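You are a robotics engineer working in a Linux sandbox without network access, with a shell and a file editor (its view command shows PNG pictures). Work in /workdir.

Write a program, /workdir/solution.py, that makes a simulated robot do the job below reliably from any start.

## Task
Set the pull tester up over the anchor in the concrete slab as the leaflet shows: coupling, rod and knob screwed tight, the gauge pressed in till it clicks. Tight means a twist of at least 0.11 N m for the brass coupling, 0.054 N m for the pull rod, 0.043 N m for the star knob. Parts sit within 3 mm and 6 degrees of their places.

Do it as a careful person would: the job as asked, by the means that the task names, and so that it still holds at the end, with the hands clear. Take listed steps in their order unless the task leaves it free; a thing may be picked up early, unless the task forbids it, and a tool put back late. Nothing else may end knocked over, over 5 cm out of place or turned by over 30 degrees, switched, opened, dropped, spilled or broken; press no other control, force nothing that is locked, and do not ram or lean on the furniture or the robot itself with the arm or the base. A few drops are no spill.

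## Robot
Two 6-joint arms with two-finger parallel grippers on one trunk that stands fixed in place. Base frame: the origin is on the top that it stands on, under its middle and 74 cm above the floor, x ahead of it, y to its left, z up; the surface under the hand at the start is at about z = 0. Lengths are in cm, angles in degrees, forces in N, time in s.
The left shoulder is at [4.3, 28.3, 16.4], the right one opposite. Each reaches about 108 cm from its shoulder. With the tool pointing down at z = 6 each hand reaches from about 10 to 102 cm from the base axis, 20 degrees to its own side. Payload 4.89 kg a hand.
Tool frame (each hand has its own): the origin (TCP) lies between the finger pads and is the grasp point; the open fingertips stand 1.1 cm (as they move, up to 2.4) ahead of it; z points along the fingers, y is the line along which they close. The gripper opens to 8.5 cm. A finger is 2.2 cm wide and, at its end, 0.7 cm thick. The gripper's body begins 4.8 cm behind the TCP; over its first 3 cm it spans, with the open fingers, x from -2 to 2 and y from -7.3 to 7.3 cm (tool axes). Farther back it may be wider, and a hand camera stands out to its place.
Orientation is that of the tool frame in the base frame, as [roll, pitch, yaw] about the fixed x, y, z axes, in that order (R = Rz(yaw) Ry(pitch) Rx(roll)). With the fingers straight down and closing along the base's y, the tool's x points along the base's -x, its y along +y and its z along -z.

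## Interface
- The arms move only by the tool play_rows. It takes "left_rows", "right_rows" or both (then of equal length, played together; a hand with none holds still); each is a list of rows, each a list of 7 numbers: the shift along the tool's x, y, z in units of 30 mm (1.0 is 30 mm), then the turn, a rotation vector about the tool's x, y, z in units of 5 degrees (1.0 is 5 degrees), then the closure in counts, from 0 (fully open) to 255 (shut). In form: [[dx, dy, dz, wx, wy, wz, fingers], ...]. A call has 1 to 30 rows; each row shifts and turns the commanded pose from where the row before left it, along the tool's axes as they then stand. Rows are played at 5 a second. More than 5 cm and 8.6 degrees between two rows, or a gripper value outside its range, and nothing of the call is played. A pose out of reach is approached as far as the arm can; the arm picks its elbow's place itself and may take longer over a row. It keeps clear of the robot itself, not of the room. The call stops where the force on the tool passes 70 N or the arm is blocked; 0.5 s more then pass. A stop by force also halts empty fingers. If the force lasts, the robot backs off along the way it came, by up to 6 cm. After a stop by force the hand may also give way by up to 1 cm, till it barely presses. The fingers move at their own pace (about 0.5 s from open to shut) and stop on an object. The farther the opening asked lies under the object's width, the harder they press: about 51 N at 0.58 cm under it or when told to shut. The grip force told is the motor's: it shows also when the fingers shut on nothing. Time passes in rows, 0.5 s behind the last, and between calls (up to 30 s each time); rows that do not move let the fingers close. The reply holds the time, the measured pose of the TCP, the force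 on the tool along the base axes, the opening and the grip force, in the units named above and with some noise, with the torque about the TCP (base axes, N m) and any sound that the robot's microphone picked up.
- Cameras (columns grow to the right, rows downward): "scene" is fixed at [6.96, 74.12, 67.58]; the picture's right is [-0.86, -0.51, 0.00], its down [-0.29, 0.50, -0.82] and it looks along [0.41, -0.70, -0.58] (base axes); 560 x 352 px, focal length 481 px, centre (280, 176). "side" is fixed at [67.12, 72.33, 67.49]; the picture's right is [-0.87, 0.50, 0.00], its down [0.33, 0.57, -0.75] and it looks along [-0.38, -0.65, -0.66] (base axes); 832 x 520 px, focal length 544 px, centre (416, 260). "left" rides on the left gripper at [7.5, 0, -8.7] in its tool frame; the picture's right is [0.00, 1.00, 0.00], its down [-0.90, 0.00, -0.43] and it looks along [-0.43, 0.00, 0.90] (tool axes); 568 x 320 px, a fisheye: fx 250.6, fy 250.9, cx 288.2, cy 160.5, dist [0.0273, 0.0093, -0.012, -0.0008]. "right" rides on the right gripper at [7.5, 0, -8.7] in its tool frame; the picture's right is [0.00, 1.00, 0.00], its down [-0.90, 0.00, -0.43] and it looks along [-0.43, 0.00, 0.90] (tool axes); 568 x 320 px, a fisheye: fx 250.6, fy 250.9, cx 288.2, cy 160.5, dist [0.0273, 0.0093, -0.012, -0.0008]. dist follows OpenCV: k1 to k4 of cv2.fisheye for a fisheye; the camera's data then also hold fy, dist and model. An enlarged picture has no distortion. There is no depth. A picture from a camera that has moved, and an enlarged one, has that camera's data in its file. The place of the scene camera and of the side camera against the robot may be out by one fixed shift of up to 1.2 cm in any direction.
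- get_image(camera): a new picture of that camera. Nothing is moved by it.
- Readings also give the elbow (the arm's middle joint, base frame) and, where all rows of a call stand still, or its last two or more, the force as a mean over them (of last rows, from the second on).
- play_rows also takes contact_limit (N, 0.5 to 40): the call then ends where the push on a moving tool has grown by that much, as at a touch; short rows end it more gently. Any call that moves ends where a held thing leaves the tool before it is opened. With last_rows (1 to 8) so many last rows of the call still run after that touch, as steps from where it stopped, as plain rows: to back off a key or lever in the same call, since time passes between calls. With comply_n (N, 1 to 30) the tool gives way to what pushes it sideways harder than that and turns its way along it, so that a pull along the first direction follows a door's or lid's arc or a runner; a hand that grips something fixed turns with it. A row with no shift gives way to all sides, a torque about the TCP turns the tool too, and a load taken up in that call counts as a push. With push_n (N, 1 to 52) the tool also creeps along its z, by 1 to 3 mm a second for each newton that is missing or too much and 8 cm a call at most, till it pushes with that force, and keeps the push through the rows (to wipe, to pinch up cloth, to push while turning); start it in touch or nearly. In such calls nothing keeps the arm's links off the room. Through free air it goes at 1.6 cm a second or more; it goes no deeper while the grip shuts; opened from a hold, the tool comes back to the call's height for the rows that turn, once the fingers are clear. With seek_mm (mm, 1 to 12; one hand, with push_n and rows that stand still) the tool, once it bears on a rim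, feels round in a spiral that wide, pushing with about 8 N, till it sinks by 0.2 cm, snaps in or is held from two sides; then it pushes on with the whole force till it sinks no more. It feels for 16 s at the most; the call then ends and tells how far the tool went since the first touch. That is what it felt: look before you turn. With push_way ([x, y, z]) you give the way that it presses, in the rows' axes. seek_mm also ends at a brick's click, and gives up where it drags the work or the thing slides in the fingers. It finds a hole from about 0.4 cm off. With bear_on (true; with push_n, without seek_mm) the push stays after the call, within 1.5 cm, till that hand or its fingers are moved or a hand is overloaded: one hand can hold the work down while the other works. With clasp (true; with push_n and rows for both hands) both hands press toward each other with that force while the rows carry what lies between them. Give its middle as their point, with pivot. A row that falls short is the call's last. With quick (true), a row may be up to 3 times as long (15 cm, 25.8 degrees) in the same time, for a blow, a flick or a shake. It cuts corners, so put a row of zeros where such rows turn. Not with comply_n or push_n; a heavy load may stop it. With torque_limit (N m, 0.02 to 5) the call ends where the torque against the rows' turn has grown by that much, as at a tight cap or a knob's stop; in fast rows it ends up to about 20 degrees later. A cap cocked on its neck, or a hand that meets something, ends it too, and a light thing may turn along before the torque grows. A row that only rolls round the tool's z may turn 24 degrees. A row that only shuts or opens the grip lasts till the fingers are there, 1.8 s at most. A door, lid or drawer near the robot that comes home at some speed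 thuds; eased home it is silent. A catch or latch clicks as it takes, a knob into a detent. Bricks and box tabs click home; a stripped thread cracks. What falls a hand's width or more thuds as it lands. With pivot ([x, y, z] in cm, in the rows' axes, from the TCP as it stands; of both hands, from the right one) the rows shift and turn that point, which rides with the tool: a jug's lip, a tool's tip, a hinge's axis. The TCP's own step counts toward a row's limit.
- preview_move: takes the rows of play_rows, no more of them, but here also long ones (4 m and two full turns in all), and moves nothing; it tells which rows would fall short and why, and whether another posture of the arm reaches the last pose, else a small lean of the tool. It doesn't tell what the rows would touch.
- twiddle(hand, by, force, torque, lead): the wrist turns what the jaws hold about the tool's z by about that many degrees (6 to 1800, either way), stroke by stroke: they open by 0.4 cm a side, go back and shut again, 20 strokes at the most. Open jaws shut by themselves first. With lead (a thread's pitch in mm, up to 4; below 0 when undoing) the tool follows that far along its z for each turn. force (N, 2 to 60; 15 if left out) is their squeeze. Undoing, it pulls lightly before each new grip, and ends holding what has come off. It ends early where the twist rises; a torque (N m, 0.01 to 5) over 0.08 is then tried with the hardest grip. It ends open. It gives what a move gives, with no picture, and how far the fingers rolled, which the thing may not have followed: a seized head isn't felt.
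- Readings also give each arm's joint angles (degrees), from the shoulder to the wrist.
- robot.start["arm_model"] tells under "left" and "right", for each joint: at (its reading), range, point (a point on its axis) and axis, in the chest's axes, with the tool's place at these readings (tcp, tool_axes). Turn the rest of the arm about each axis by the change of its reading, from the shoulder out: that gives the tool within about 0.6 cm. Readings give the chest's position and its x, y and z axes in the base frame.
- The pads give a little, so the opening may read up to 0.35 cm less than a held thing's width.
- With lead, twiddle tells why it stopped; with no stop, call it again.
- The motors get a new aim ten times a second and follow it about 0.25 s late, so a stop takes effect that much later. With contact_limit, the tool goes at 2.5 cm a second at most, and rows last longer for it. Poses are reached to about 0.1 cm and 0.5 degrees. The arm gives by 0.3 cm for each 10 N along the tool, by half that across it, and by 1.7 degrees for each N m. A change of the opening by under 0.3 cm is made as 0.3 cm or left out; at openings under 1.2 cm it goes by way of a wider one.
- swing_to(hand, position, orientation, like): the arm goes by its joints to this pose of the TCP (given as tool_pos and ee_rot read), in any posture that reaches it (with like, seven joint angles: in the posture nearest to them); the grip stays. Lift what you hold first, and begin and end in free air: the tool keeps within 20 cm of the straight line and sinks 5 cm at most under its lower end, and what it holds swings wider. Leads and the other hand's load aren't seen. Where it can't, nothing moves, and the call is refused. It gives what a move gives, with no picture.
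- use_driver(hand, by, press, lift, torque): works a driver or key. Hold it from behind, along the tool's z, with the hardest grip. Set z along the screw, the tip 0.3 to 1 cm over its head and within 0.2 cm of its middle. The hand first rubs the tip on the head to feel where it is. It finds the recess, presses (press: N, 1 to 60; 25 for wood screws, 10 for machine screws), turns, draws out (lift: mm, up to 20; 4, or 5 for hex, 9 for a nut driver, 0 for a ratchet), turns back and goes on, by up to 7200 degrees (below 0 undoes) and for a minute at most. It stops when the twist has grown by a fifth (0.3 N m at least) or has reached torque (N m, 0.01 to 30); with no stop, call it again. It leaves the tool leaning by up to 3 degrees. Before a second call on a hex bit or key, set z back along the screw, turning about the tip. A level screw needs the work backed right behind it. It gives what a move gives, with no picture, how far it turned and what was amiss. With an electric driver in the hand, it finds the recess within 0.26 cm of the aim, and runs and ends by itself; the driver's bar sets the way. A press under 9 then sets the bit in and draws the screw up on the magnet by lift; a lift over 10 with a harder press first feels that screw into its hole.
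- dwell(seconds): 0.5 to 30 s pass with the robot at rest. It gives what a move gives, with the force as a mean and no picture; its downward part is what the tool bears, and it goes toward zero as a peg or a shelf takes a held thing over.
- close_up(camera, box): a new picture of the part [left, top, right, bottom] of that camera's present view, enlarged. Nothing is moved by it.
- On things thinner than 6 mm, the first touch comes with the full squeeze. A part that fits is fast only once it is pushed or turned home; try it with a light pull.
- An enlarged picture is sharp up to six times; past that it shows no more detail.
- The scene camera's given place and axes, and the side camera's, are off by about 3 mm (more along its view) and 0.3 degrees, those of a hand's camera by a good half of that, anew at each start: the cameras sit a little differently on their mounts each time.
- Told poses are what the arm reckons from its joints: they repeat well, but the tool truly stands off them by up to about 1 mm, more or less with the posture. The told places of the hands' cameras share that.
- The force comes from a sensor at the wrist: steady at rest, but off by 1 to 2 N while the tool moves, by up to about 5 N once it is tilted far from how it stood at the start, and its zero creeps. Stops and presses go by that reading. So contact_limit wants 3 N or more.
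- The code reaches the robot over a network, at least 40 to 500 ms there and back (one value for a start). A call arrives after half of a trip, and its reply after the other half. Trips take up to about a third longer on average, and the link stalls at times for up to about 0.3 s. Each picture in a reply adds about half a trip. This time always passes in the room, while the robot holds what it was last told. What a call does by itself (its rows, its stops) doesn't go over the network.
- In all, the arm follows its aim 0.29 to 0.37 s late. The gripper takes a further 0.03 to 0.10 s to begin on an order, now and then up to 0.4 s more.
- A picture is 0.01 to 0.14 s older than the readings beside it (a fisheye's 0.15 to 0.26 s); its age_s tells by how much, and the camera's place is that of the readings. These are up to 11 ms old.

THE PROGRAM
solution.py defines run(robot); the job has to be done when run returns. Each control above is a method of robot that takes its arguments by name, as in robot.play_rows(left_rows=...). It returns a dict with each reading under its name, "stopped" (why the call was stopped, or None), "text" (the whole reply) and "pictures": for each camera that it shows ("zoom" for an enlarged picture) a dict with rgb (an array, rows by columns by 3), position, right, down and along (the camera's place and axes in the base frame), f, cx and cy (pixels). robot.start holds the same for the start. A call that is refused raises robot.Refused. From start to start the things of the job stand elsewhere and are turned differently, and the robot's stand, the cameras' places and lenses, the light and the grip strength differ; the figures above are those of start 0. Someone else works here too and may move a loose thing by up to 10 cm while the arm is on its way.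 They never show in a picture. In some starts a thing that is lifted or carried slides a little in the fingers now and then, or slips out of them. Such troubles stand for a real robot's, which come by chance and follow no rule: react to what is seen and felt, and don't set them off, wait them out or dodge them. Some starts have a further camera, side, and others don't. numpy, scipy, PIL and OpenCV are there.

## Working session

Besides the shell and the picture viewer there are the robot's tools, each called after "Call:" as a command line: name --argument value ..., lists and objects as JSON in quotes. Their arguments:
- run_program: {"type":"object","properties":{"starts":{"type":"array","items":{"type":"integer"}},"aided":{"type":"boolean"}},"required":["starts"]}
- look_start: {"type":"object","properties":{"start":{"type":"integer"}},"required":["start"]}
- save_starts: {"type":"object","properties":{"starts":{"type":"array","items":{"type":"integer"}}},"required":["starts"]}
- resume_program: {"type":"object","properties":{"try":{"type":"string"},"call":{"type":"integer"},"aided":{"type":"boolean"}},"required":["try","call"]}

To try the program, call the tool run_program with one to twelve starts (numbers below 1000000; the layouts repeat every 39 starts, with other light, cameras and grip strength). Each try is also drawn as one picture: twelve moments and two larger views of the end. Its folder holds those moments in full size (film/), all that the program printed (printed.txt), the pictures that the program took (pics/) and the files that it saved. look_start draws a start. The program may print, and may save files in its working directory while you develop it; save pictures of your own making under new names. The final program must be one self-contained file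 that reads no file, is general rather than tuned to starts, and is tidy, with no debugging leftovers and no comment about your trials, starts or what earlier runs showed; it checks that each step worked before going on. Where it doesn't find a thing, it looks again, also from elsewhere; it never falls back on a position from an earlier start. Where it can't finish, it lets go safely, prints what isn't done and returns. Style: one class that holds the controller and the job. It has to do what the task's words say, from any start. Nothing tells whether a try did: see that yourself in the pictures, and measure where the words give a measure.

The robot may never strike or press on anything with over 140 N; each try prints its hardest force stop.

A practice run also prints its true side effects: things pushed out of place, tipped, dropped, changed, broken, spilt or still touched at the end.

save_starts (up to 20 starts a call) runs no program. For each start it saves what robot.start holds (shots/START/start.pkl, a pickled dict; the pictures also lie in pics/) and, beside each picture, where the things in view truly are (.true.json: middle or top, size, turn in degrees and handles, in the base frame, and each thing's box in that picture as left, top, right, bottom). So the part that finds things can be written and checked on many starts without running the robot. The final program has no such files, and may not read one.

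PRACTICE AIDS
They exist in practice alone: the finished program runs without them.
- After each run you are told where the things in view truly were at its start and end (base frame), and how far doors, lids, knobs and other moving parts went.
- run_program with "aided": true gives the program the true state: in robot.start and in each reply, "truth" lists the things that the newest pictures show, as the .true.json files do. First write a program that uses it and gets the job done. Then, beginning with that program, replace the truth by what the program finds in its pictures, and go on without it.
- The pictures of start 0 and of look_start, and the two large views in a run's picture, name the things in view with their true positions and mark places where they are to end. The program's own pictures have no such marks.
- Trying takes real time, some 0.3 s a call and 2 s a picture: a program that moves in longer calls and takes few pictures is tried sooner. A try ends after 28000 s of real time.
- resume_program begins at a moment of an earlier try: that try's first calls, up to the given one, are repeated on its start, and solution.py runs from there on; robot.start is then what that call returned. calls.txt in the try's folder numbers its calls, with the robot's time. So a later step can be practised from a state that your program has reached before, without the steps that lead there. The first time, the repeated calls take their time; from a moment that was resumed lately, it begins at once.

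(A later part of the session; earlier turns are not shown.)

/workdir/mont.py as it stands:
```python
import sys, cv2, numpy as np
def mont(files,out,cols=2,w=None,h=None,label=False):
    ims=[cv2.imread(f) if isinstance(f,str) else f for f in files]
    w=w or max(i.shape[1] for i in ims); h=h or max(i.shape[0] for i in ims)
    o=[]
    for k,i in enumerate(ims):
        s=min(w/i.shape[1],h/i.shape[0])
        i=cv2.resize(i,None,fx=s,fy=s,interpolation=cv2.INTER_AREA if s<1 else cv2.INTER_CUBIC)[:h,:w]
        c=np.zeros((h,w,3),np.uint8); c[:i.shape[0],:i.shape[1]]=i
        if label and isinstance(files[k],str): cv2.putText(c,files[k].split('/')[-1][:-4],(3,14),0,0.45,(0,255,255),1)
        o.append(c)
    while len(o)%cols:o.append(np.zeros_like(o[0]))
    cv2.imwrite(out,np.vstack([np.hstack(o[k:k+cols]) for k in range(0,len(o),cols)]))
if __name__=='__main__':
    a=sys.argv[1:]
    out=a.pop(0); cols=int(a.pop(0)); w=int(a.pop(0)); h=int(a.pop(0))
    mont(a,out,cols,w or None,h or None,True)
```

Call:
run_program --starts '[0]'

```text
start 0: the program ran to its end; ended at 41 s after 14 calls; force stops 0; side effects: none; picture: runs/004_start0/film.png
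truly, at the start (base frame, cm): tester leg middle [47.9, 22.6, 3.2], turned 68.0 degrees; tester leg middle [48.2, 18.3, 3.2], turned 48.0 degrees; tester leg middle [46.5, 27.5, 3.2], turned -60.0 degrees; tester bridge middle [20.6, 20.2, 2.2], turned -144.0 degrees; load cell middle [22.9, -14.1, 1.9], turned -118.0 degrees; thrust bearing middle [8.8, -19.2, 0.6], turned -56.0 degrees; hardened washer middle [33.3, -32.6, 2.5], turned -90.0 degrees; brass coupling middle [26.6, -38.5, 1.7], turned 124.0 degrees; pull rod middle [40.3, -18.4, 7.1], turned -90.0 degrees; star knob middle [38.4, -39.5, 1.6], turned -1.0 degrees; force gauge middle [49.3, -2.9, 2.0], turned -27.0 degrees; pull tester leaflet middle [61.4, 27.5, 13.3], turned -92.0 degrees; gauge holder middle [32.5, -26.0, 1.4], turned -90.0 degrees; leg and bridge holder middle [30.9, 27.3, 1.5], turned -78.0 degrees
truly, at the end (base frame, cm): tester leg middle [47.9, 22.6, 3.2], turned 68.0 degrees; tester leg middle [48.2, 18.3, 3.2], turned 48.0 degrees; tester leg middle [46.5, 27.5, 3.2], turned -60.0 degrees; tester bridge middle [20.6, 20.2, 2.2], turned -144.0 degrees; load cell middle [22.9, -14.1, 1.9], turned -118.0 degrees; thrust bearing middle [8.8, -19.2, 0.6], turned -56.0 degrees; hardened washer middle [33.3, -32.6, 2.5], turned -90.0 degrees; brass coupling middle [26.6, -38.5, 1.7], turned 124.0 degrees; pull rod middle [40.3, -18.4, 7.1], turned -90.0 degrees; star knob middle [38.4, -39.5, 1.6], turned -1.0 degrees; force gauge middle [49.3, -2.9, 2.0], turned -27.0 degrees; pull tester leaflet middle [61.4, 27.5, 13.3], turned -92.0 degrees; gauge holder middle [32.5, -26.0, 1.4], turned -90.0 degrees; leg and bridge holder middle [30.9, 27.3, 1.5], turned -78.0 degrees
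], [0.0, 1.0, 0.0], [0.0, 0.0, 1.0]]
## grip 0.91 sim 38.9 ['stopped', 'text', 'time', 'left_tool_pos', 'left_ee_rot', 'left_force', 'left_mean force', 'left_torque', 'left_width', 'left_grip_force', 'left_joint angles', 'left_elbow', 'right_tool_pos', 'right_ee_rot', 'right_force', 'right_mean force', 'right_torque', 'right_width', 'right_grip_force', 'right_joint angles', 'right_elbow', "right joints allow a turn about the tool's z of", 'chest position', 'chest axes', 'pictures'] []
time: 38.9
left_tool_pos: [60.72, 21.89, 34.38]
left_ee_rot: [180.0, 0.0, 180.0]
left_force: [0.2, 0.1, 0.1]
left_mean force: [0.1, 0.04, 0.01]
left_torque: [-0.01, 0.02, 0.0]
left_width: 8.51
left_grip_force: 0.0
left_joint angles: [6.9, 10.2, 0.0, 79.3, 89.5, 90.0, 6.9]
left_elbow: [13.4, 40.4, 58.2]
right_tool_pos: [30.01, -9.96, 34.95]
right_ee_rot: [179.9, 0.0, 120.0]
right_force: [0.3, 0.0, 0.1]
right_mean force: [0.31, 0.13, 0.03]
right_torque: [-0.02, 0.02, 0.0]
right_width: 1.89
right_grip_force: 0.0
right_joint angles: [33.6, -15.7, 0.0, 103.0, 87.4, 90.0, 93.5]
right_elbow: [-4.0, -47.81, 57.32]
right joints allow a turn about the tool's z of: [80.0, -260.0]
chest position: [0.0, -0.0, 16.42]
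chest axes: [[1.0, 0.0, 0.0], [0.0, 1.0, 0.0], [0.0, 0.0, 1.0]]
## grip 0.88 sim 40.5 ['stopped', 'text', 'time', 'left_tool_pos', 'left_ee_rot', 'left_force', 'left_mean force', 'left_torque', 'left_width', 'left_grip_force', 'left_joint angles', 'left_elbow', 'right_tool_pos', 'right_ee_rot', 'right_force', 'right_mean force', 'right_torque', 'right_width', 'right_grip_force', 'right_joint angles', 'right_elbow', "right joints allow a turn about the tool's z of", 'chest position', 'chest axes', 'pictures'] []
time: 40.5
left_tool_pos: [60.72, 21.89, 34.38]
left_ee_rot: [180.0, 0.0, 180.0]
left_force: [0.3, 0.0, -0.1]
left_mean force: [0.15, 0.04, -0.01]
left_torque: [-0.01, 0.04, 0.0]
left_width: 8.51
left_grip_force: 0.1
left_joint angles: [6.9, 10.2, 0.0, 79.3, 89.5, 90.0, 6.9]
left_elbow: [13.4, 40.4, 58.2]
right_tool_pos: [30.01, -9.96, 34.95]
right_ee_rot: [179.9, 0.0, 120.0]
right_force: [0.5, -0.1, 0.0]
right_mean force: [0.34, 0.15, 0.05]
right_torque: [0.02, 0.06, 0.0]
right_width: 0.0
right_grip_force: 40.8
right_joint angles: [33.6, -15.7, 0.0, 103.0, 87.4, 90.0, 93.5]
right_elbow: [-4.0, -47.81, 57.32]
right joints allow a turn about the tool's z of: [80.0, -260.0]
chest position: [0.0, -0.0, 16.42]
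chest axes: [[1.0, 0.0, 0.0], [0.0, 1.0, 0.0], [0.0, 0.0, 1.0]]
```

```bash
cd /workdir; cat runs/004_start0/printed.txt | grep -v '^left\|^chest\|elbow' | cut -c1-600; cat runs/004_start0/calls.txt; ls runs/004_start0/pics
```

```text
['Refused', 'start']
time: 2.5
right_tool_pos: [39.53, -26.81, 27.91]
right_ee_rot: [-180.0, 0.2, 180.0]
right_force: [0.0, 0.1, 0.6]
right_torque: [-0.02, 0.0, 0.0]
right_width: 8.51
right_grip_force: 0.0
right_joint angles: [3.0, -20.3, 0.0, 116.4, 96.3, 90.0, 3.0]
right joints allow a turn about the tool's z of: [170.0, -170.0]
time: 4.8
right_tool_pos: [39.56, -8.81, 27.95]
right_ee_rot: [-179.9, 0.0, -180.0]
right_force: [0.0, 0.3, 0.0]
right_torque: [-0.03, -0.01, 0.01]
right_width: 8.51
right_grip_force: 0.0
right_joint angles: [28.3, -4.5, 0.0, 104.2, 99.6, 90.1, 28.2]
right joints allow a turn about the tool's z of: [140.0, -200.0]
## img 0.92 sim None ['stopped', 'text', 'taken', 'pictures'] ['right']
taken
{'position': array([32.11, -8.83, 36.67]), 'right': array([0.001 , 1.    , 0.0024]), 'down': array([ 0.9029, -0.002 ,  0.4298]), 'along': array([ 0.4298,  0.0017, -0.9029]), 'f': 250.6, 'cx': 288.2, 'cy': 160.5, 'fy': 250.9, 'dist': array([ 0.0273,  0.0093, -0.012 , -0.0008]), 'model': 'fisheye', 'age_s': 0.205}
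## zoom 0.94 sim None ['stopped', 'text', '3.24 times; it has an f, cx and cy of its own', 'pictures'] ['zoom']
3.24 times; it has an f, cx and cy of its own
{'position': array([32.11, -8.84, 36.67]), 'right': array([0.001 , 1.    , 0.0023]), 'down': array([ 0.9029, -0.002 ,  0.4298]), 'along': array([ 0.4298,  0.0016, -0.9029]), 'f': 812.0, 'cx': -38.7, 'cy': 551.2, 'age_s': 0.196, 'rgb': (568, 568, 3)}
## zoom 0.9 sim None ['stopped', 'text', '5.08 times; it has an f, cx and cy of its own', 'pictures'] ['zoom']
5.08 times; it has an f, cx and cy of its own
{'position': array([32.11, -8.84, 36.67]), 'right': array([0.001 , 1.    , 0.0023]), 'down': array([ 0.903 , -0.0019,  0.4298]), 'along': array([ 0.4298,  0.0015, -0.903 ]), 'f': 1271.8, 'cx': 500.3, 'cy': 621.2, 'age_s': 0.186, 'rgb': (568, 568, 3)}
## zoom 0.91 sim None ['stopped', 'text', '0.53 times; it has an f, cx and cy of its own', 'pictures'] ['zoom']
0.53 times; it has an f, cx and cy of its own
{'position': array([32.11, -8.84, 36.67]), 'right': array([0.001 , 1.    , 0.0022]), 'down': array([ 0.903 , -0.0019,  0.4297]), 'along': array([ 0.4297,  0.0015, -0.903 ]), 'f': 132.4, 'cx': 283.8, 'cy': 283.8, 'age_s': 0.193, 'rgb': (568, 568, 3)}
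time: 28.4
right_tool_pos: [39.56, -8.84, 27.95]
right_ee_rot: [-180.0, 0.0, -180.0]
right_force: [0.1, 0.5, 0.2]
right_mean force: [-0.08, 0.09, 0.12]
right_torque: [-0.07, 0.0, 0.02]
right_width: 8.51
right_grip_force: 0.2
right_joint angles: [28.1, -4.6, 0.0, 104.3, 99.7, 90.0, 28.1]
## prev 0.41 sim None ['stopped', 'text', 'right hand would fall short', 'pictures'] []
right hand would fall short: row 1 (row 1: the arm would meet the robot's body; short by 7.1 cm and 0.0 degrees; no clear posture reaches the last pose from here)
## prev 0.26 sim None ['stopped', 'text', 'every row is in reach', 'pictures'] []
every row is in reach
time: 31.9
right_tool_pos: [30.0, -9.98, 34.97]
right_ee_rot: [179.8, 0.3, 120.2]
right_force: [0.6, -0.1, -0.2]
right_torque: [0.02, 0.08, 0.0]
right_width: 8.51
right_grip_force: 0.1
right_joint angles: [33.7, -15.7, 0.0, 103.0, 87.5, 90.3, 93.5]
time: 34.9
right_tool_pos: [30.01, -9.96, 34.95]
right_ee_rot: [179.9, 0.0, 120.0]
right_force: [0.2, 0.4, -0.1]
right_mean force: [0.34, 0.1, 0.0]
right_torque: [-0.06, 0.01, -0.01]
right_width: 0.0
right_grip_force: 38.8
right_joint angles: [33.6, -15.7, 0.0, 103.0, 87.4, 90.0, 93.5]
fingers rolled: 0.0
strokes: 0
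stopped: the jaws are shut, and hold nothing
time: 37.0
right_tool_pos: [30.01, -9.96, 34.95]
right_ee_rot: [179.9, 0.0, 120.0]
right_force: [0.6, 0.0, 0.1]
right_mean force: [0.33, 0.1, 0.01]
right_torque: [0.0, 0.07, -0.01]
right_width: 4.29
right_grip_force: 0.0
right_joint angles: [33.6, -15.7, 0.0, 103.0, 87.4, 90.0, 93.5]
right joints allow a turn about the tool's z of: [80.0, -260.0]
time: 38.9
right_tool_pos: [30.01, -9.96, 34.95]
right_ee_rot: [179.9, 0.0, 120.0]
right_force: [0.3, 0.0, 0.1]
right_mean force: [0.31, 0.13, 0.03]
right_torque: [-0.02, 0.02, 0.0]
right_width: 1.89
right_grip_force: 0.0
right_joint angles: [33.6, -15.7, 0.0, 103.0, 87.4, 90.0, 93.5]
right joints allow a turn about the tool's z of: [80.0, -260.0]
time: 40.5
right_tool_pos: [30.01, -9.96, 34.95]
right_ee_rot: [179.9, 0.0, 120.0]
right_force: [0.5, -0.1, 0.0]
right_mean force: [0.34, 0.15, 0.05]
right_torque: [0.02, 0.06, 0.0]
right_width: 0.0
right_grip_force: 40.8
right_joint angles: [33.6, -15.7, 0.0, 103.0, 87.4, 90.0, 93.5]
right joints allow a turn about the tool's z of: [80.0, -260.0]
1 2.5 s play_rows
2 4.8 s play_rows
3 5.3 s get_image
4 6.0 s close_up
5 6.5 s close_up
6 7.2 s close_up
7 28.4 s dwell
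8 28.9 s preview_move
9 29.4 s preview_move
10 31.9 s swing_to
11 34.9 s twiddle
12 37.0 s play_rows
13 38.9 s play_rows
14 40.5 s play_rows
000_left.json
000_left.png
000_right.json
000_right.png
000_scene.json
000_scene.png
000_side.json
000_side.png
003_right.json
003_right.png
005_zoom.json
005_zoom.png
006_zoom.json
006_zoom.png
007_zoom.json
007_zoom.png
```

```bash
cd /workdir; grep '^##' runs/004_start0/printed.txt | cut -c1-30; P=runs/004_start0/pics; python3 mont.py v/a.png 2 0 0 $P/003_right.png $P/00[5-7]_zoom.png; python3 -c "
import numpy, scipy, cv2, PIL; print(numpy.__version__, scipy.__version__, cv2.__version__)
import importlib
for m in 'torch numba matplotlib sklearn mujoco skimage pyflakes'.split():
    try: importlib.import_module(m); print(m)
    except Exception as e: pass
"; which gcc g++ cc; lscpu | grep -i 'model name\|flags' | cut -c1-200
```

```text
## move 1.63 sim 2.5 ['stopped
## move 1.46 sim 4.8 ['stopped
## img 0.92 sim None ['stopped
## zoom 0.94 sim None ['stoppe
## zoom 0.9 sim None ['stopped
## zoom 0.91 sim None ['stoppe
## dwell 10.34 sim 28.4 ['stop
## prev 0.41 sim None ['stoppe
## prev 0.26 sim None ['stoppe
## swing 1.33 sim 31.9 ['stopp
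## twiddle 1.84 sim 34.9 ['sto
## grip 1.21 sim 37.0 ['stoppe
## grip 0.91 sim 38.9 ['stoppe
## grip 0.88 sim 40.5 ['stoppe
2.3.5 1.16.1 4.12.0
mujocowhich: no gcc in (/usr/local/sbin:/usr/local/bin:/usr/sbin:/usr/bin:/sbin:/bin)
which: no g++ in (/usr/local/sbin:/usr/local/bin:/usr/sbin:/usr/bin:/sbin:/bin)
which: no cc in (/usr/local/sbin:/usr/local/bin:/usr/sbin:/usr/bin:/sbin:/bin)
bash: lscpu: command not found
```

View /workdir/v/a.png

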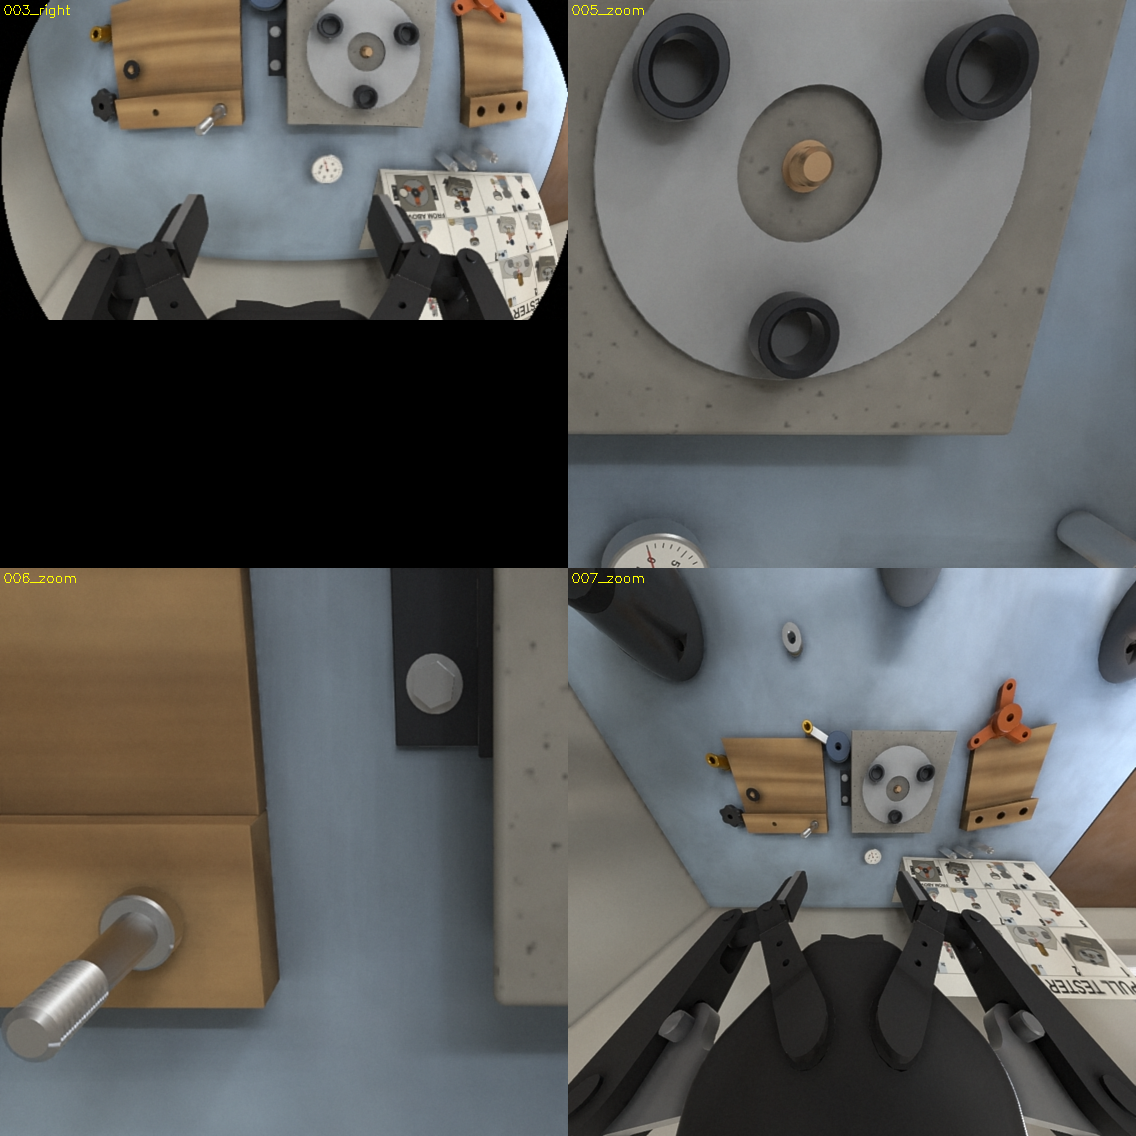

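```bash
mkdir -p /workdir/dev; cd /workdir; cat > dev/base.py <<'EOF'
import math, pickle
import cv2
import numpy as np
from scipy.spatial.transform import Rotation

UP = np.array([0.0, 0.0, 1.0])
def unit(v):
    v = np.asarray(v, float)
    return v / np.maximum(np.linalg.norm(v, axis=-1, keepdims=True), 1e-12)
def turn(axis, degrees):
    return Rotation.from_rotvec(unit(axis) * math.radians(degrees)).as_matrix()
def pose(R=None, p=(0, 0, 0)):
    T = np.eye(4)
    if R is not None: T[:3, :3] = R
    T[:3, 3] = p
    return T
def inv(T):
    return pose(T[:3, :3].T, -T[:3, :3].T @ T[:3, 3])
def carry(T, P):
    return np.asarray(P) @ T[:3, :3].T + T[:3, 3]
CAM = pose(np.array([[0,1,0],[-0.903,0,-0.4297],[-0.4297,0,0.903]]).T, (7.5,0,-8.7))
def cam_at(target, dist, azim, slant):
    """camera looks at target, heading azim, slant from the vertical"""
    h = np.array([math.cos(math.radians(azim)), math.sin(math.radians(azim)), 0])
    s = math.radians(slant)
    along = h*math.sin(s) - UP*math.cos(s)
    down = h*math.cos(s) + UP*math.sin(s)
    return pose(np.array([np.cross(down, along), down, along]).T, np.asarray(target) - dist*along)

class Dev:
    def __init__(s, robot):
        s.robot=robot; s.r=robot.start; s.grip={'left':0,'right':0}; s.pics=[]
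    def tool(s,h):
        return pose(Rotation.from_euler('xyz', s.r[h+'_ee_rot'], degrees=True).as_matrix(), s.r[h+'_tool_pos'])
    def line(s,h,T,still=2,step=4.5,**kw):
        A=s.tool(h); rv=Rotation.from_matrix(A[:3,:3].T@T[:3,:3]).as_rotvec(); d=T[:3,3]-A[:3,3]
        n=max(1,int(math.ceil(max(np.linalg.norm(d)/step, np.degrees(np.linalg.norm(rv))/8))))
        rows=[]
        for k in range(n):
            R=A[:3,:3]@Rotation.from_rotvec(rv*k/n).as_matrix()
            rows.append([float(x) for x in list(R.T@d/n/3)+list(np.degrees(rv)/n/5)]+[s.grip[h]])
        rows+= [[0]*6+[s.grip[h]]]*still
        for k in range(0,len(rows),30):
            s.r=s.robot.play_rows(**{h+'_rows':rows[k:k+30]},**kw)
            if s.r['stopped']: print('stopped',s.r['stopped']); break
        return s.r
    def zoom(s,h,half=None,box=None,tag=''):
        if box is None: box=[288-half,160-half,288+half,160+half]
        p=s.robot.close_up(camera=h,box=[int(b) for b in box])['pictures']['zoom']
        p['tool']=s.tool(h); p['hand']=h; p['tag']=tag; s.pics.append(p); return p
    def save(s): pickle.dump(s.pics,open('pics.pkl','wb'))
EOF
cat dev/base.py > solution.py; cat >> solution.py <<'EOF'
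def run(robot):
    import os,sys
    print(os.getcwd(), os.path.exists('/workdir/dev/base.py'), os.cpu_count())
    d=Dev(robot)
    for h in ('left','right'):
        T=d.tool(h); T[2,3]=42; d.line(h,T,0)
    T=d.tool('left'); T[:3,3]=(45,42,45); d.line('left',T,0)
    def look(h,tag,c,dist,az,sl,half):
        d.line(h,cam_at(c,dist,az,sl)@inv(CAM)); d.zoom(h,half,tag=tag)
    S=(32.5,2,6)
    for az,sl in ((0,0),(0,35),(70,35),(-70,35),(120,40)):
        look('right','slab',S,38,az,sl,75)
    for az,sl in ((90,35),(0,35),(0,0)):
        look('right','slabc',S,27,az,sl,40)
    for tag,c,dist,half in (('gauge',(49.3,-2.9,2),30,30),('cell',(22.9,-14.1,1.9),32,50),('rod',(40.3,-18.4,7.1),32,55),('washer',(33.3,-32.6,2.5),26,30),('knob',(38.4,-39.5,1.6),26,35),('coupling',(26.6,-38.5,1.7),26,30)):
        for az,sl in (((-60,55),(-90,10)) if tag not in('coupling','cell','knob') else ((170,45),(130,10))):
            T=cam_at(c,dist,az,sl)@inv(CAM)
            try:
                U=d.tool('right'); U[2,3]=max(U[2,3],30); d.line('right',U,0)
                V=T.copy(); V[2,3]=max(30,V[2,3]); d.line('right',V,0)
                look('right',tag,c,dist,az,sl,half)
            except robot.Refused as e: print(e)
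    d.save()
EOF
cat > dev/show.py <<'EOF'
import sys,pickle,cv2,glob
sys.path.insert(0,'/workdir')
from mont import mont
run=sys.argv[1]; P=pickle.load(open(glob.glob(f'/workdir/runs/{run}*/**/pics.pkl',recursive=True)[0],'rb'))
cols=int(sys.argv[2]); sz=int(sys.argv[3]); idx=[int(a) for a in sys.argv[4:]] or range(len(P))
ims=[]
for i in idx:
    im=P[i]['rgb'][:,:,::-1].copy(); cv2.putText(im,f"{i} {P[i].get('tag','')}",(4,22),0,0.7,(0,255,255),2); ims.append(im)
mont(ims,'/workdir/v/a.png',cols,sz,sz)
EOF
```

```text
(no output)
```

Call:
run_program --starts '[0]'

```text
start 0: the program ran to its end; ended at 117 s after 67 calls; force stops 0; side effects: none; picture: runs/005_start0/film.png
truly, at the start (base frame, cm): tester leg middle [47.9, 22.6, 3.2], turned 68.0 degrees; tester leg middle [48.2, 18.3, 3.2], turned 48.0 degrees; tester leg middle [46.5, 27.5, 3.2], turned -60.0 degrees; tester bridge middle [20.6, 20.2, 2.2], turned -144.0 degrees; load cell middle [22.9, -14.1, 1.9], turned -118.0 degrees; thrust bearing middle [8.8, -19.2, 0.6], turned -56.0 degrees; hardened washer middle [33.3, -32.6, 2.5], turned -90.0 degrees; brass coupling middle [26.6, -38.5, 1.7], turned 124.0 degrees; pull rod middle [40.3, -18.4, 7.1], turned -90.0 degrees; star knob middle [38.4, -39.5, 1.6], turned -1.0 degrees; force gauge middle [49.3, -2.9, 2.0], turned -27.0 degrees; pull tester leaflet middle [61.4, 27.5, 13.3], turned -92.0 degrees; gauge holder middle [32.5, -26.0, 1.4], turned -90.0 degrees; leg and bridge holder middle [30.9, 27.3, 1.5], turned -78.0 degrees
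truly, at the end (base frame, cm): tester leg middle [47.9, 22.6, 3.2], turned 68.0 degrees; tester leg middle [48.2, 18.3, 3.2], turned 48.0 degrees; tester leg middle [46.5, 27.5, 3.2], turned -60.0 degrees; tester bridge middle [20.6, 20.2, 2.2], turned -144.0 degrees; load cell middle [22.9, -14.1, 1.9], turned -118.0 degrees; thrust bearing middle [8.8, -19.2, 0.6], turned -56.0 degrees; hardened washer middle [33.3, -32.6, 2.5], turned -90.0 degrees; brass coupling middle [26.6, -38.5, 1.7], turned 124.0 degrees; pull rod middle [40.3, -18.4, 7.1], turned -90.0 degrees; star knob middle [38.4, -39.5, 1.6], turned -1.0 degrees; force gauge middle [49.3, -2.9, 2.0], turned -27.0 degrees; gauge holder middle [32.5, -26.0, 1.4], turned -90.0 degrees; pull tester leaflet middle [61.4, 27.5, 13.3], turned -92.0 degrees
/workdir/runs/005_start0 True 2
```

```bash
cd /workdir; python3 dev/show.py 005 3 568 0 1 2 3 4 5 6 7; mv v/a.png v/b.png; python3 dev/show.py 005 4 440 8 9 10 11 12 13 14 15 16 17 18 19
```

```text
(no output)
```

View /workdir/v/b.png

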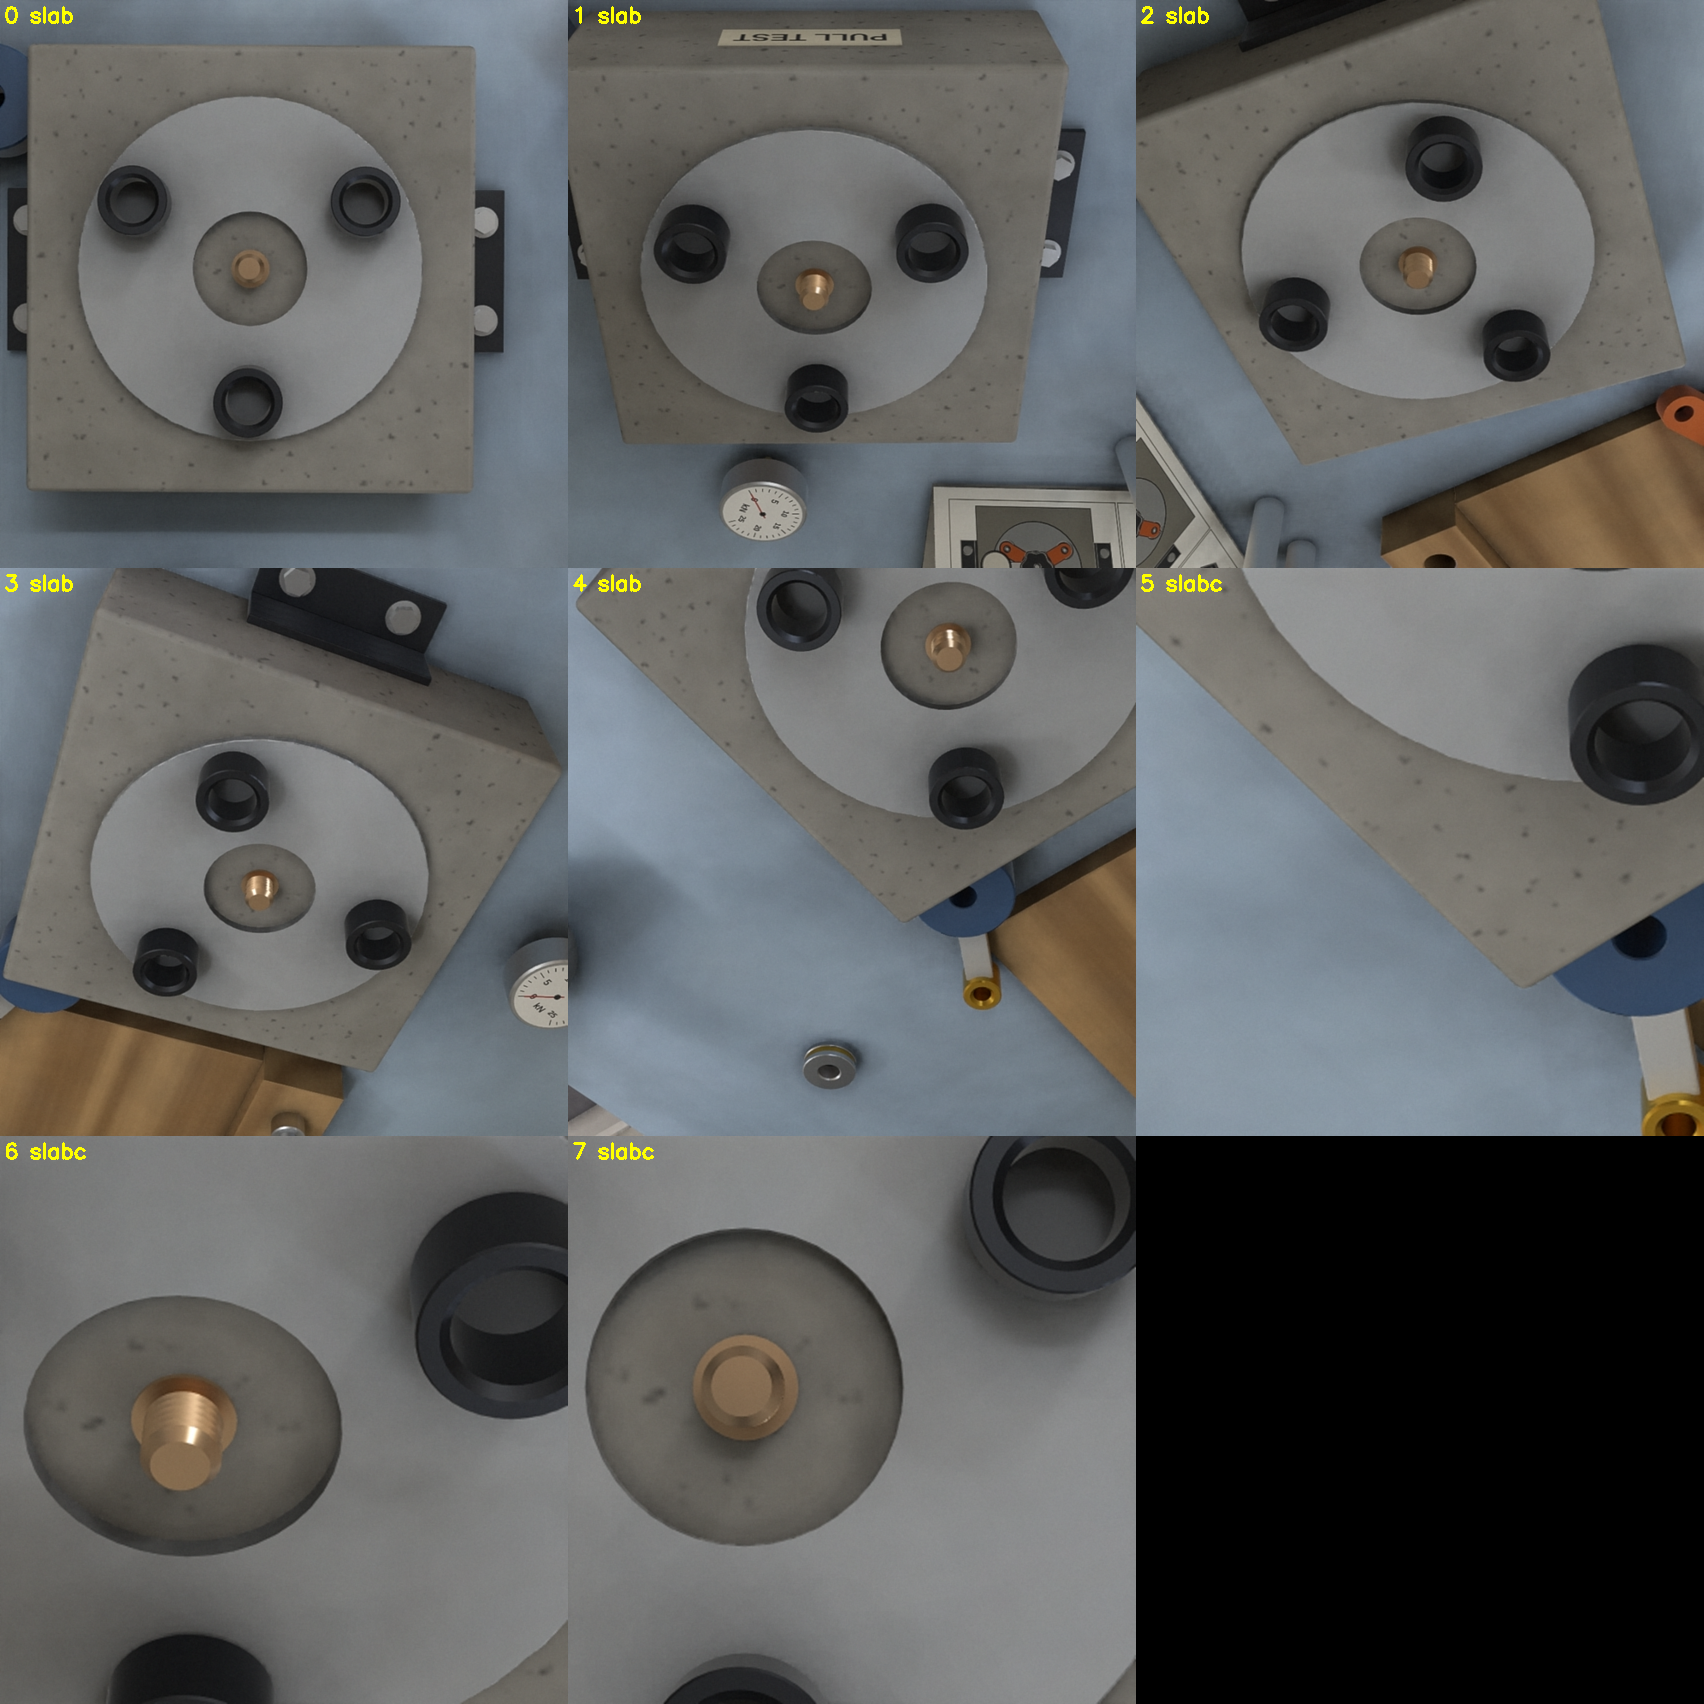

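View /workdir/v/a.png

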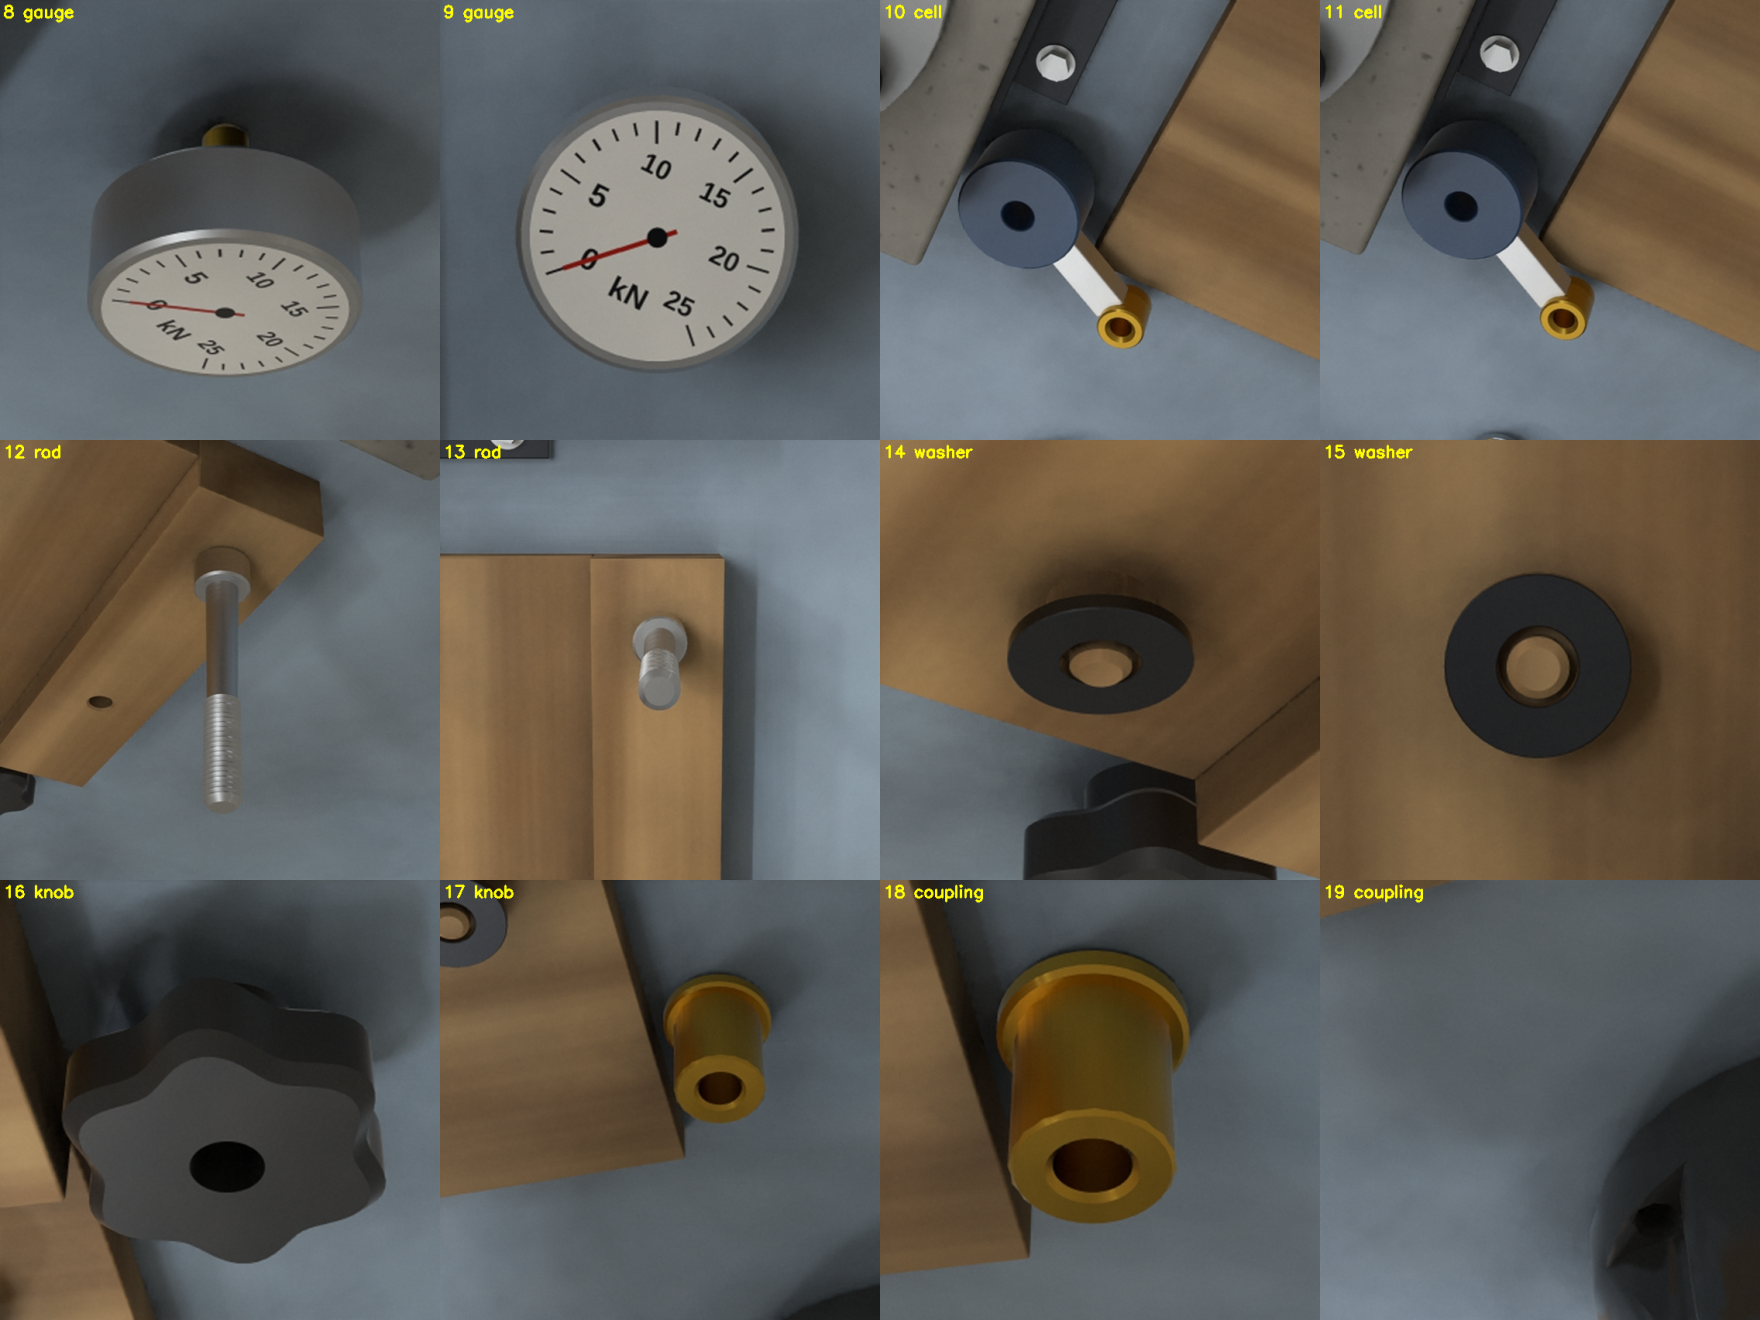

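```bash
cd /workdir; cat >> dev/base.py <<'EOF'

MIRROR = {'right': np.eye(4), 'left': np.diag([1.0, -1.0, 1.0, 1.0])}
ROOT = np.array([6.0, -42.0, 16.4])
UPPER, FORE, ASIDE, WRIST, REACH = 42.5, 39.2, 13.4, 10.0, 24.2
LIMITS = np.array([[-166, -91, 8, -62, 15, -171], [166, 108, 160, 269, 165, 171]], float)
def forward(hand, q):
    a = np.radians(np.atleast_2d(q)).T[:, :, None]
    out = np.cos(a[0]) * [1, 0, 0] + np.sin(a[0]) * [0, 1, 0]
    side = np.cross(UP, out)
    ray = lambda t: np.sin(t) * out + np.cos(t) * UP
    elbow = ROOT + UPPER * ray(a[1])
    first = elbow + FORE * ray(a[1] + a[2])
    phi = a[1] + a[2] - a[3] + np.pi / 2
    link = ray(phi)
    z = ray(phi + np.pi / 2) * np.sin(a[4]) + side * np.cos(a[4])
    x = -link * np.cos(a[5]) - np.cross(z, link) * np.sin(a[5])
    T = np.tile(np.eye(4), (len(z), 1, 1))
    T[:, :3] = np.stack([x, np.cross(z, x), z, first + ASIDE * side + WRIST * link + REACH * z], -1)
    return MIRROR[hand] @ T @ MIRROR[hand]
def solve(hand, T):
    T = MIRROR[hand] @ np.reshape(T, (-1, 4, 4)) @ MIRROR[hand]
    x, z = T[:, :3, 0], T[:, :3, 2]
    w = T[:, :3, 3] - REACH * z - ROOT
    dot = lambda a, b: np.sum(a * b, -1)
    with np.errstate(invalid='ignore'):
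        q1 = np.arctan2(w[:, 1], w[:, 0]) - np.arcsin(ASIDE / np.hypot(w[:, 0], w[:, 1]))
        out = np.stack([np.cos(q1), np.sin(q1), 0 * q1], -1)
        q5 = np.arccos(dot(z, np.cross(UP, out)))
        phi = np.arctan2(dot(z, out), z[:, 2]) - np.pi / 2
        phi = (phi + np.pi / 2) % (2 * np.pi) - np.pi / 2
        link = np.sin(phi)[:, None] * out + np.cos(phi)[:, None] * UP
        r, h = dot(w, out) - WRIST * np.sin(phi), w[:, 2] - WRIST * np.cos(phi)
        q3 = np.arccos((r * r + h * h - UPPER ** 2 - FORE ** 2) / (2 * UPPER * FORE))
        q2 = np.arctan2(r, h) - np.arctan2(FORE * np.sin(q3), UPPER + FORE * np.cos(q3))
        q6 = np.arctan2(-dot(x, np.cross(z, link)), -dot(x, link))
    q = np.degrees(np.stack([q1, q2, q3, q2 + q3 + np.pi / 2 - phi, q5, q6], -1))
    q[:, 0] = (q[:, 0] + 180) % 360 - 180
    q[~np.all((q >= LIMITS[0]) & (q <= LIMITS[1]), 1)] = np.nan
    return q
def joints(d,h): return np.delete(d.r[h+'_joint angles'],2)
def jmove(d,h,T,still=3):
    q1=solve(h,T)[0] if np.shape(T)==(4,4) else np.array(T,float)
    if np.isnan(q1).any(): print('no ik'); return False
    q0=joints(d,h); n=4
    while True:
        P=forward(h,np.linspace(q0,q1,n+1)); P[0]=d.tool(h)
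        D=np.linalg.inv(P[:-1])@P[1:]
        rows=np.hstack([D[:,:3,3]/3,np.degrees(Rotation.from_matrix(D[:,:3,:3]).as_rotvec())/5])
        if np.linalg.norm(rows[:,:3],axis=1).max()<1.6 and np.linalg.norm(rows[:,3:],axis=1).max()<1.65: break
        n+=1
    rows=[[float(x) for x in r]+[d.grip[h]] for r in rows]+[[0]*6+[d.grip[h]]]*still
    for k in range(0,len(rows),30): d.r=d.robot.play_rows(**{h+'_rows':rows[k:k+30]})
    e=np.linalg.norm(d.tool(h)[:3,3]-P[-1][:3,3])
    if e>0.3 or d.r['stopped']: print('short',h,e,d.r['stopped'])
    return True
def setgrip(d,h,c):
    d.grip[h]=c; d.r=d.robot.play_rows(**{h+'_rows':[[0]*6+[c]]*3}); return d.r[h+'_width']
DOWN=np.diag([-1.,1,-1])
def down(p,yaw=0): return pose(turn(UP,yaw)@DOWN,p)
EOF
cat > dev/t1.py <<'EOF'
from base import *
for s in range(0,20,4):
    r=pickle.load(open(f'/workdir/shots/{s}/start.pkl','rb'))
    for h in ('left','right'):
        q=np.delete(r['arm_model'][h]['at'],2); T=forward(h,q)[0]
        print((T[:3,3]-r[h+'_tool_pos']).round(2), np.abs(T[:3,:3]-Rotation.from_euler('xyz', r[h+'_ee_rot'], degrees=True).as_matrix()).max().round(4), np.abs(solve(h,T)[0]-q).max().round(4))
q=np.random.uniform(LIMITS[0],LIMITS[1],(1000,6)); print(np.mean(np.abs(solve('left',forward('left',q))-q).max(1)<1e-6))
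for az in (60,90): print(solve('right',cam_at((40,22,36),42,az,90)@inv(CAM)).round())
print(solve('right',cam_at((40,22,36),42,90,90)@pose(turn(UP,180))@inv(CAM)).round())
EOF
cd dev; python3 t1.py
```

```text
[ 0.    0.   -0.01] 0.0002 0.0
[ 0.01 -0.01 -0.01] 0.0004 0.0
[ 0.01 -0.02 -0.  ] 0.0005 0.0
[-0.01 -0.03 -0.01] 0.0005 0.0
[-0.01 -0.01  0.01] 0.0003 0.0
[-0.03 -0.02  0.02] 0.0007 0.0
[ 0.    0.   -0.01] 0.0007 0.0
[ 0.   -0.01  0.02] 0.0007 0.0
[ 0.   -0.01  0.01] 0.0007 0.0
[-0.02 -0.02  0.01] 0.0012 0.0
0.651
[[ 25. -43. 143. 160.  59. -17.]]
[[ -4. -21. 119.  90.  26. -99.]]
[[ -4.  26. 115. -31.  26. -81.]]
```

```bash
cd /workdir; cat dev/base.py > solution.py; cat >> solution.py <<'EOF'
def run(robot):
    d=Dev(robot)
    for h in ('left','right'):
        T=d.tool(h); T[2,3]=42; d.line(h,T,0)
    H=np.array([38,-18,36.])
    def view(tag,c,half,slant=90,dist=36):
        jmove(d,'left',cam_at(c,dist,-65,slant)@inv(CAM)); d.zoom('left',half,tag=tag)
    jmove(d,'left',down((40,30,45)))
    jmove(d,'right',down(H,-65+180))
    for c in (0,75,165,255):
        w=setgrip(d,'right',c); view(f'front {w}',H+(0,0,4),60); d.pics[-1]['other']=d.tool('right'); d.pics[-1]['w']=w
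    setgrip(d,'right',0)
    jmove(d,'right',down(H,-65+90))
    view('side',H+(0,0,6),75); d.pics[-1]['other']=d.tool('right')
    jmove(d,'right',down(H,-65))
    view('cam',H+(0,0,6),75); d.pics[-1]['other']=d.tool('right')
    cnt=lambda w:int(np.clip(round(255*(1-(w-0.05)/8.5)),0,255))
    for tag,p,yaw,w,half,dz in (('rod',(40.3,-18.4,12.3),0,1.2,50,-5),('coupling',(26.6,-38.5,4.6),180-10,2.5,24,-2.5),('knob',(38.4,-39.5,4.0),0,5,26,-2),('gauge',(49.3,-2.9,5.0),0,4.9,26,-3),('washer',(33.3,-32.6,4.3),0,3,24,-2),('cell',(22.9,-14.1,3.6),-28+90,5,45,-1)):
        if tag=='cell': continue
        if np.isnan(solve('right',down(p,yaw))).any(): print('no',tag); continue
        setgrip(d,'right',cnt(w+2))
        jmove(d,'right',down((p[0],p[1],32),yaw)); d.line('right',down(p,yaw))
        print(tag,setgrip(d,'right',cnt(w-0.6)),d.r['right_grip_force'])
        d.line('right',down((p[0],p[1],32),yaw))
        d.zoom('right',box=[208,120,368,280],tag=tag+' own')
        jmove(d,'right',down(H,-65+180))
        for sl in (90,125):
            view(tag,H+(0,0,dz),half,sl,32); d.pics[-1]['other']=d.tool('right')
        jmove(d,'right',down((p[0],p[1],32),yaw)); d.line('right',down(np.add(p,(0,0,1)),yaw),0); d.line('right',down(np.add(p,(0,0,-0.1)),yaw),contact_limit=5,step=0.2)
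        setgrip(d,'right',cnt(w+2)); d.line('right',down((p[0],p[1],32),yaw))
    d.save()
EOF
cd dev; python3 -c "
from base import *
H=np.array([38,-18,36.])
for sl in (90,125): print(solve('left',cam_at(H,32,-65,sl)@inv(CAM)).round())
for y in (115,25,-65): print(solve('right',down(H,y)).round())
print(solve('right',down((26.6,-38.5,4.6),170)),solve('right',down((26.6,-38.5,4.6),90)))"
```

```text
[[ 25. -29. 138. 167.  54. -20.]]
[[nan nan nan nan nan nan]]
[[ 17. -16. 101.  86.  90. -98.]]
[[ 17. -16. 101.  86.  90.  -8.]]
[[ 17. -16. 101.  86.  90.  82.]]
[[nan nan nan nan nan nan]] [[nan nan nan nan nan nan]]
```

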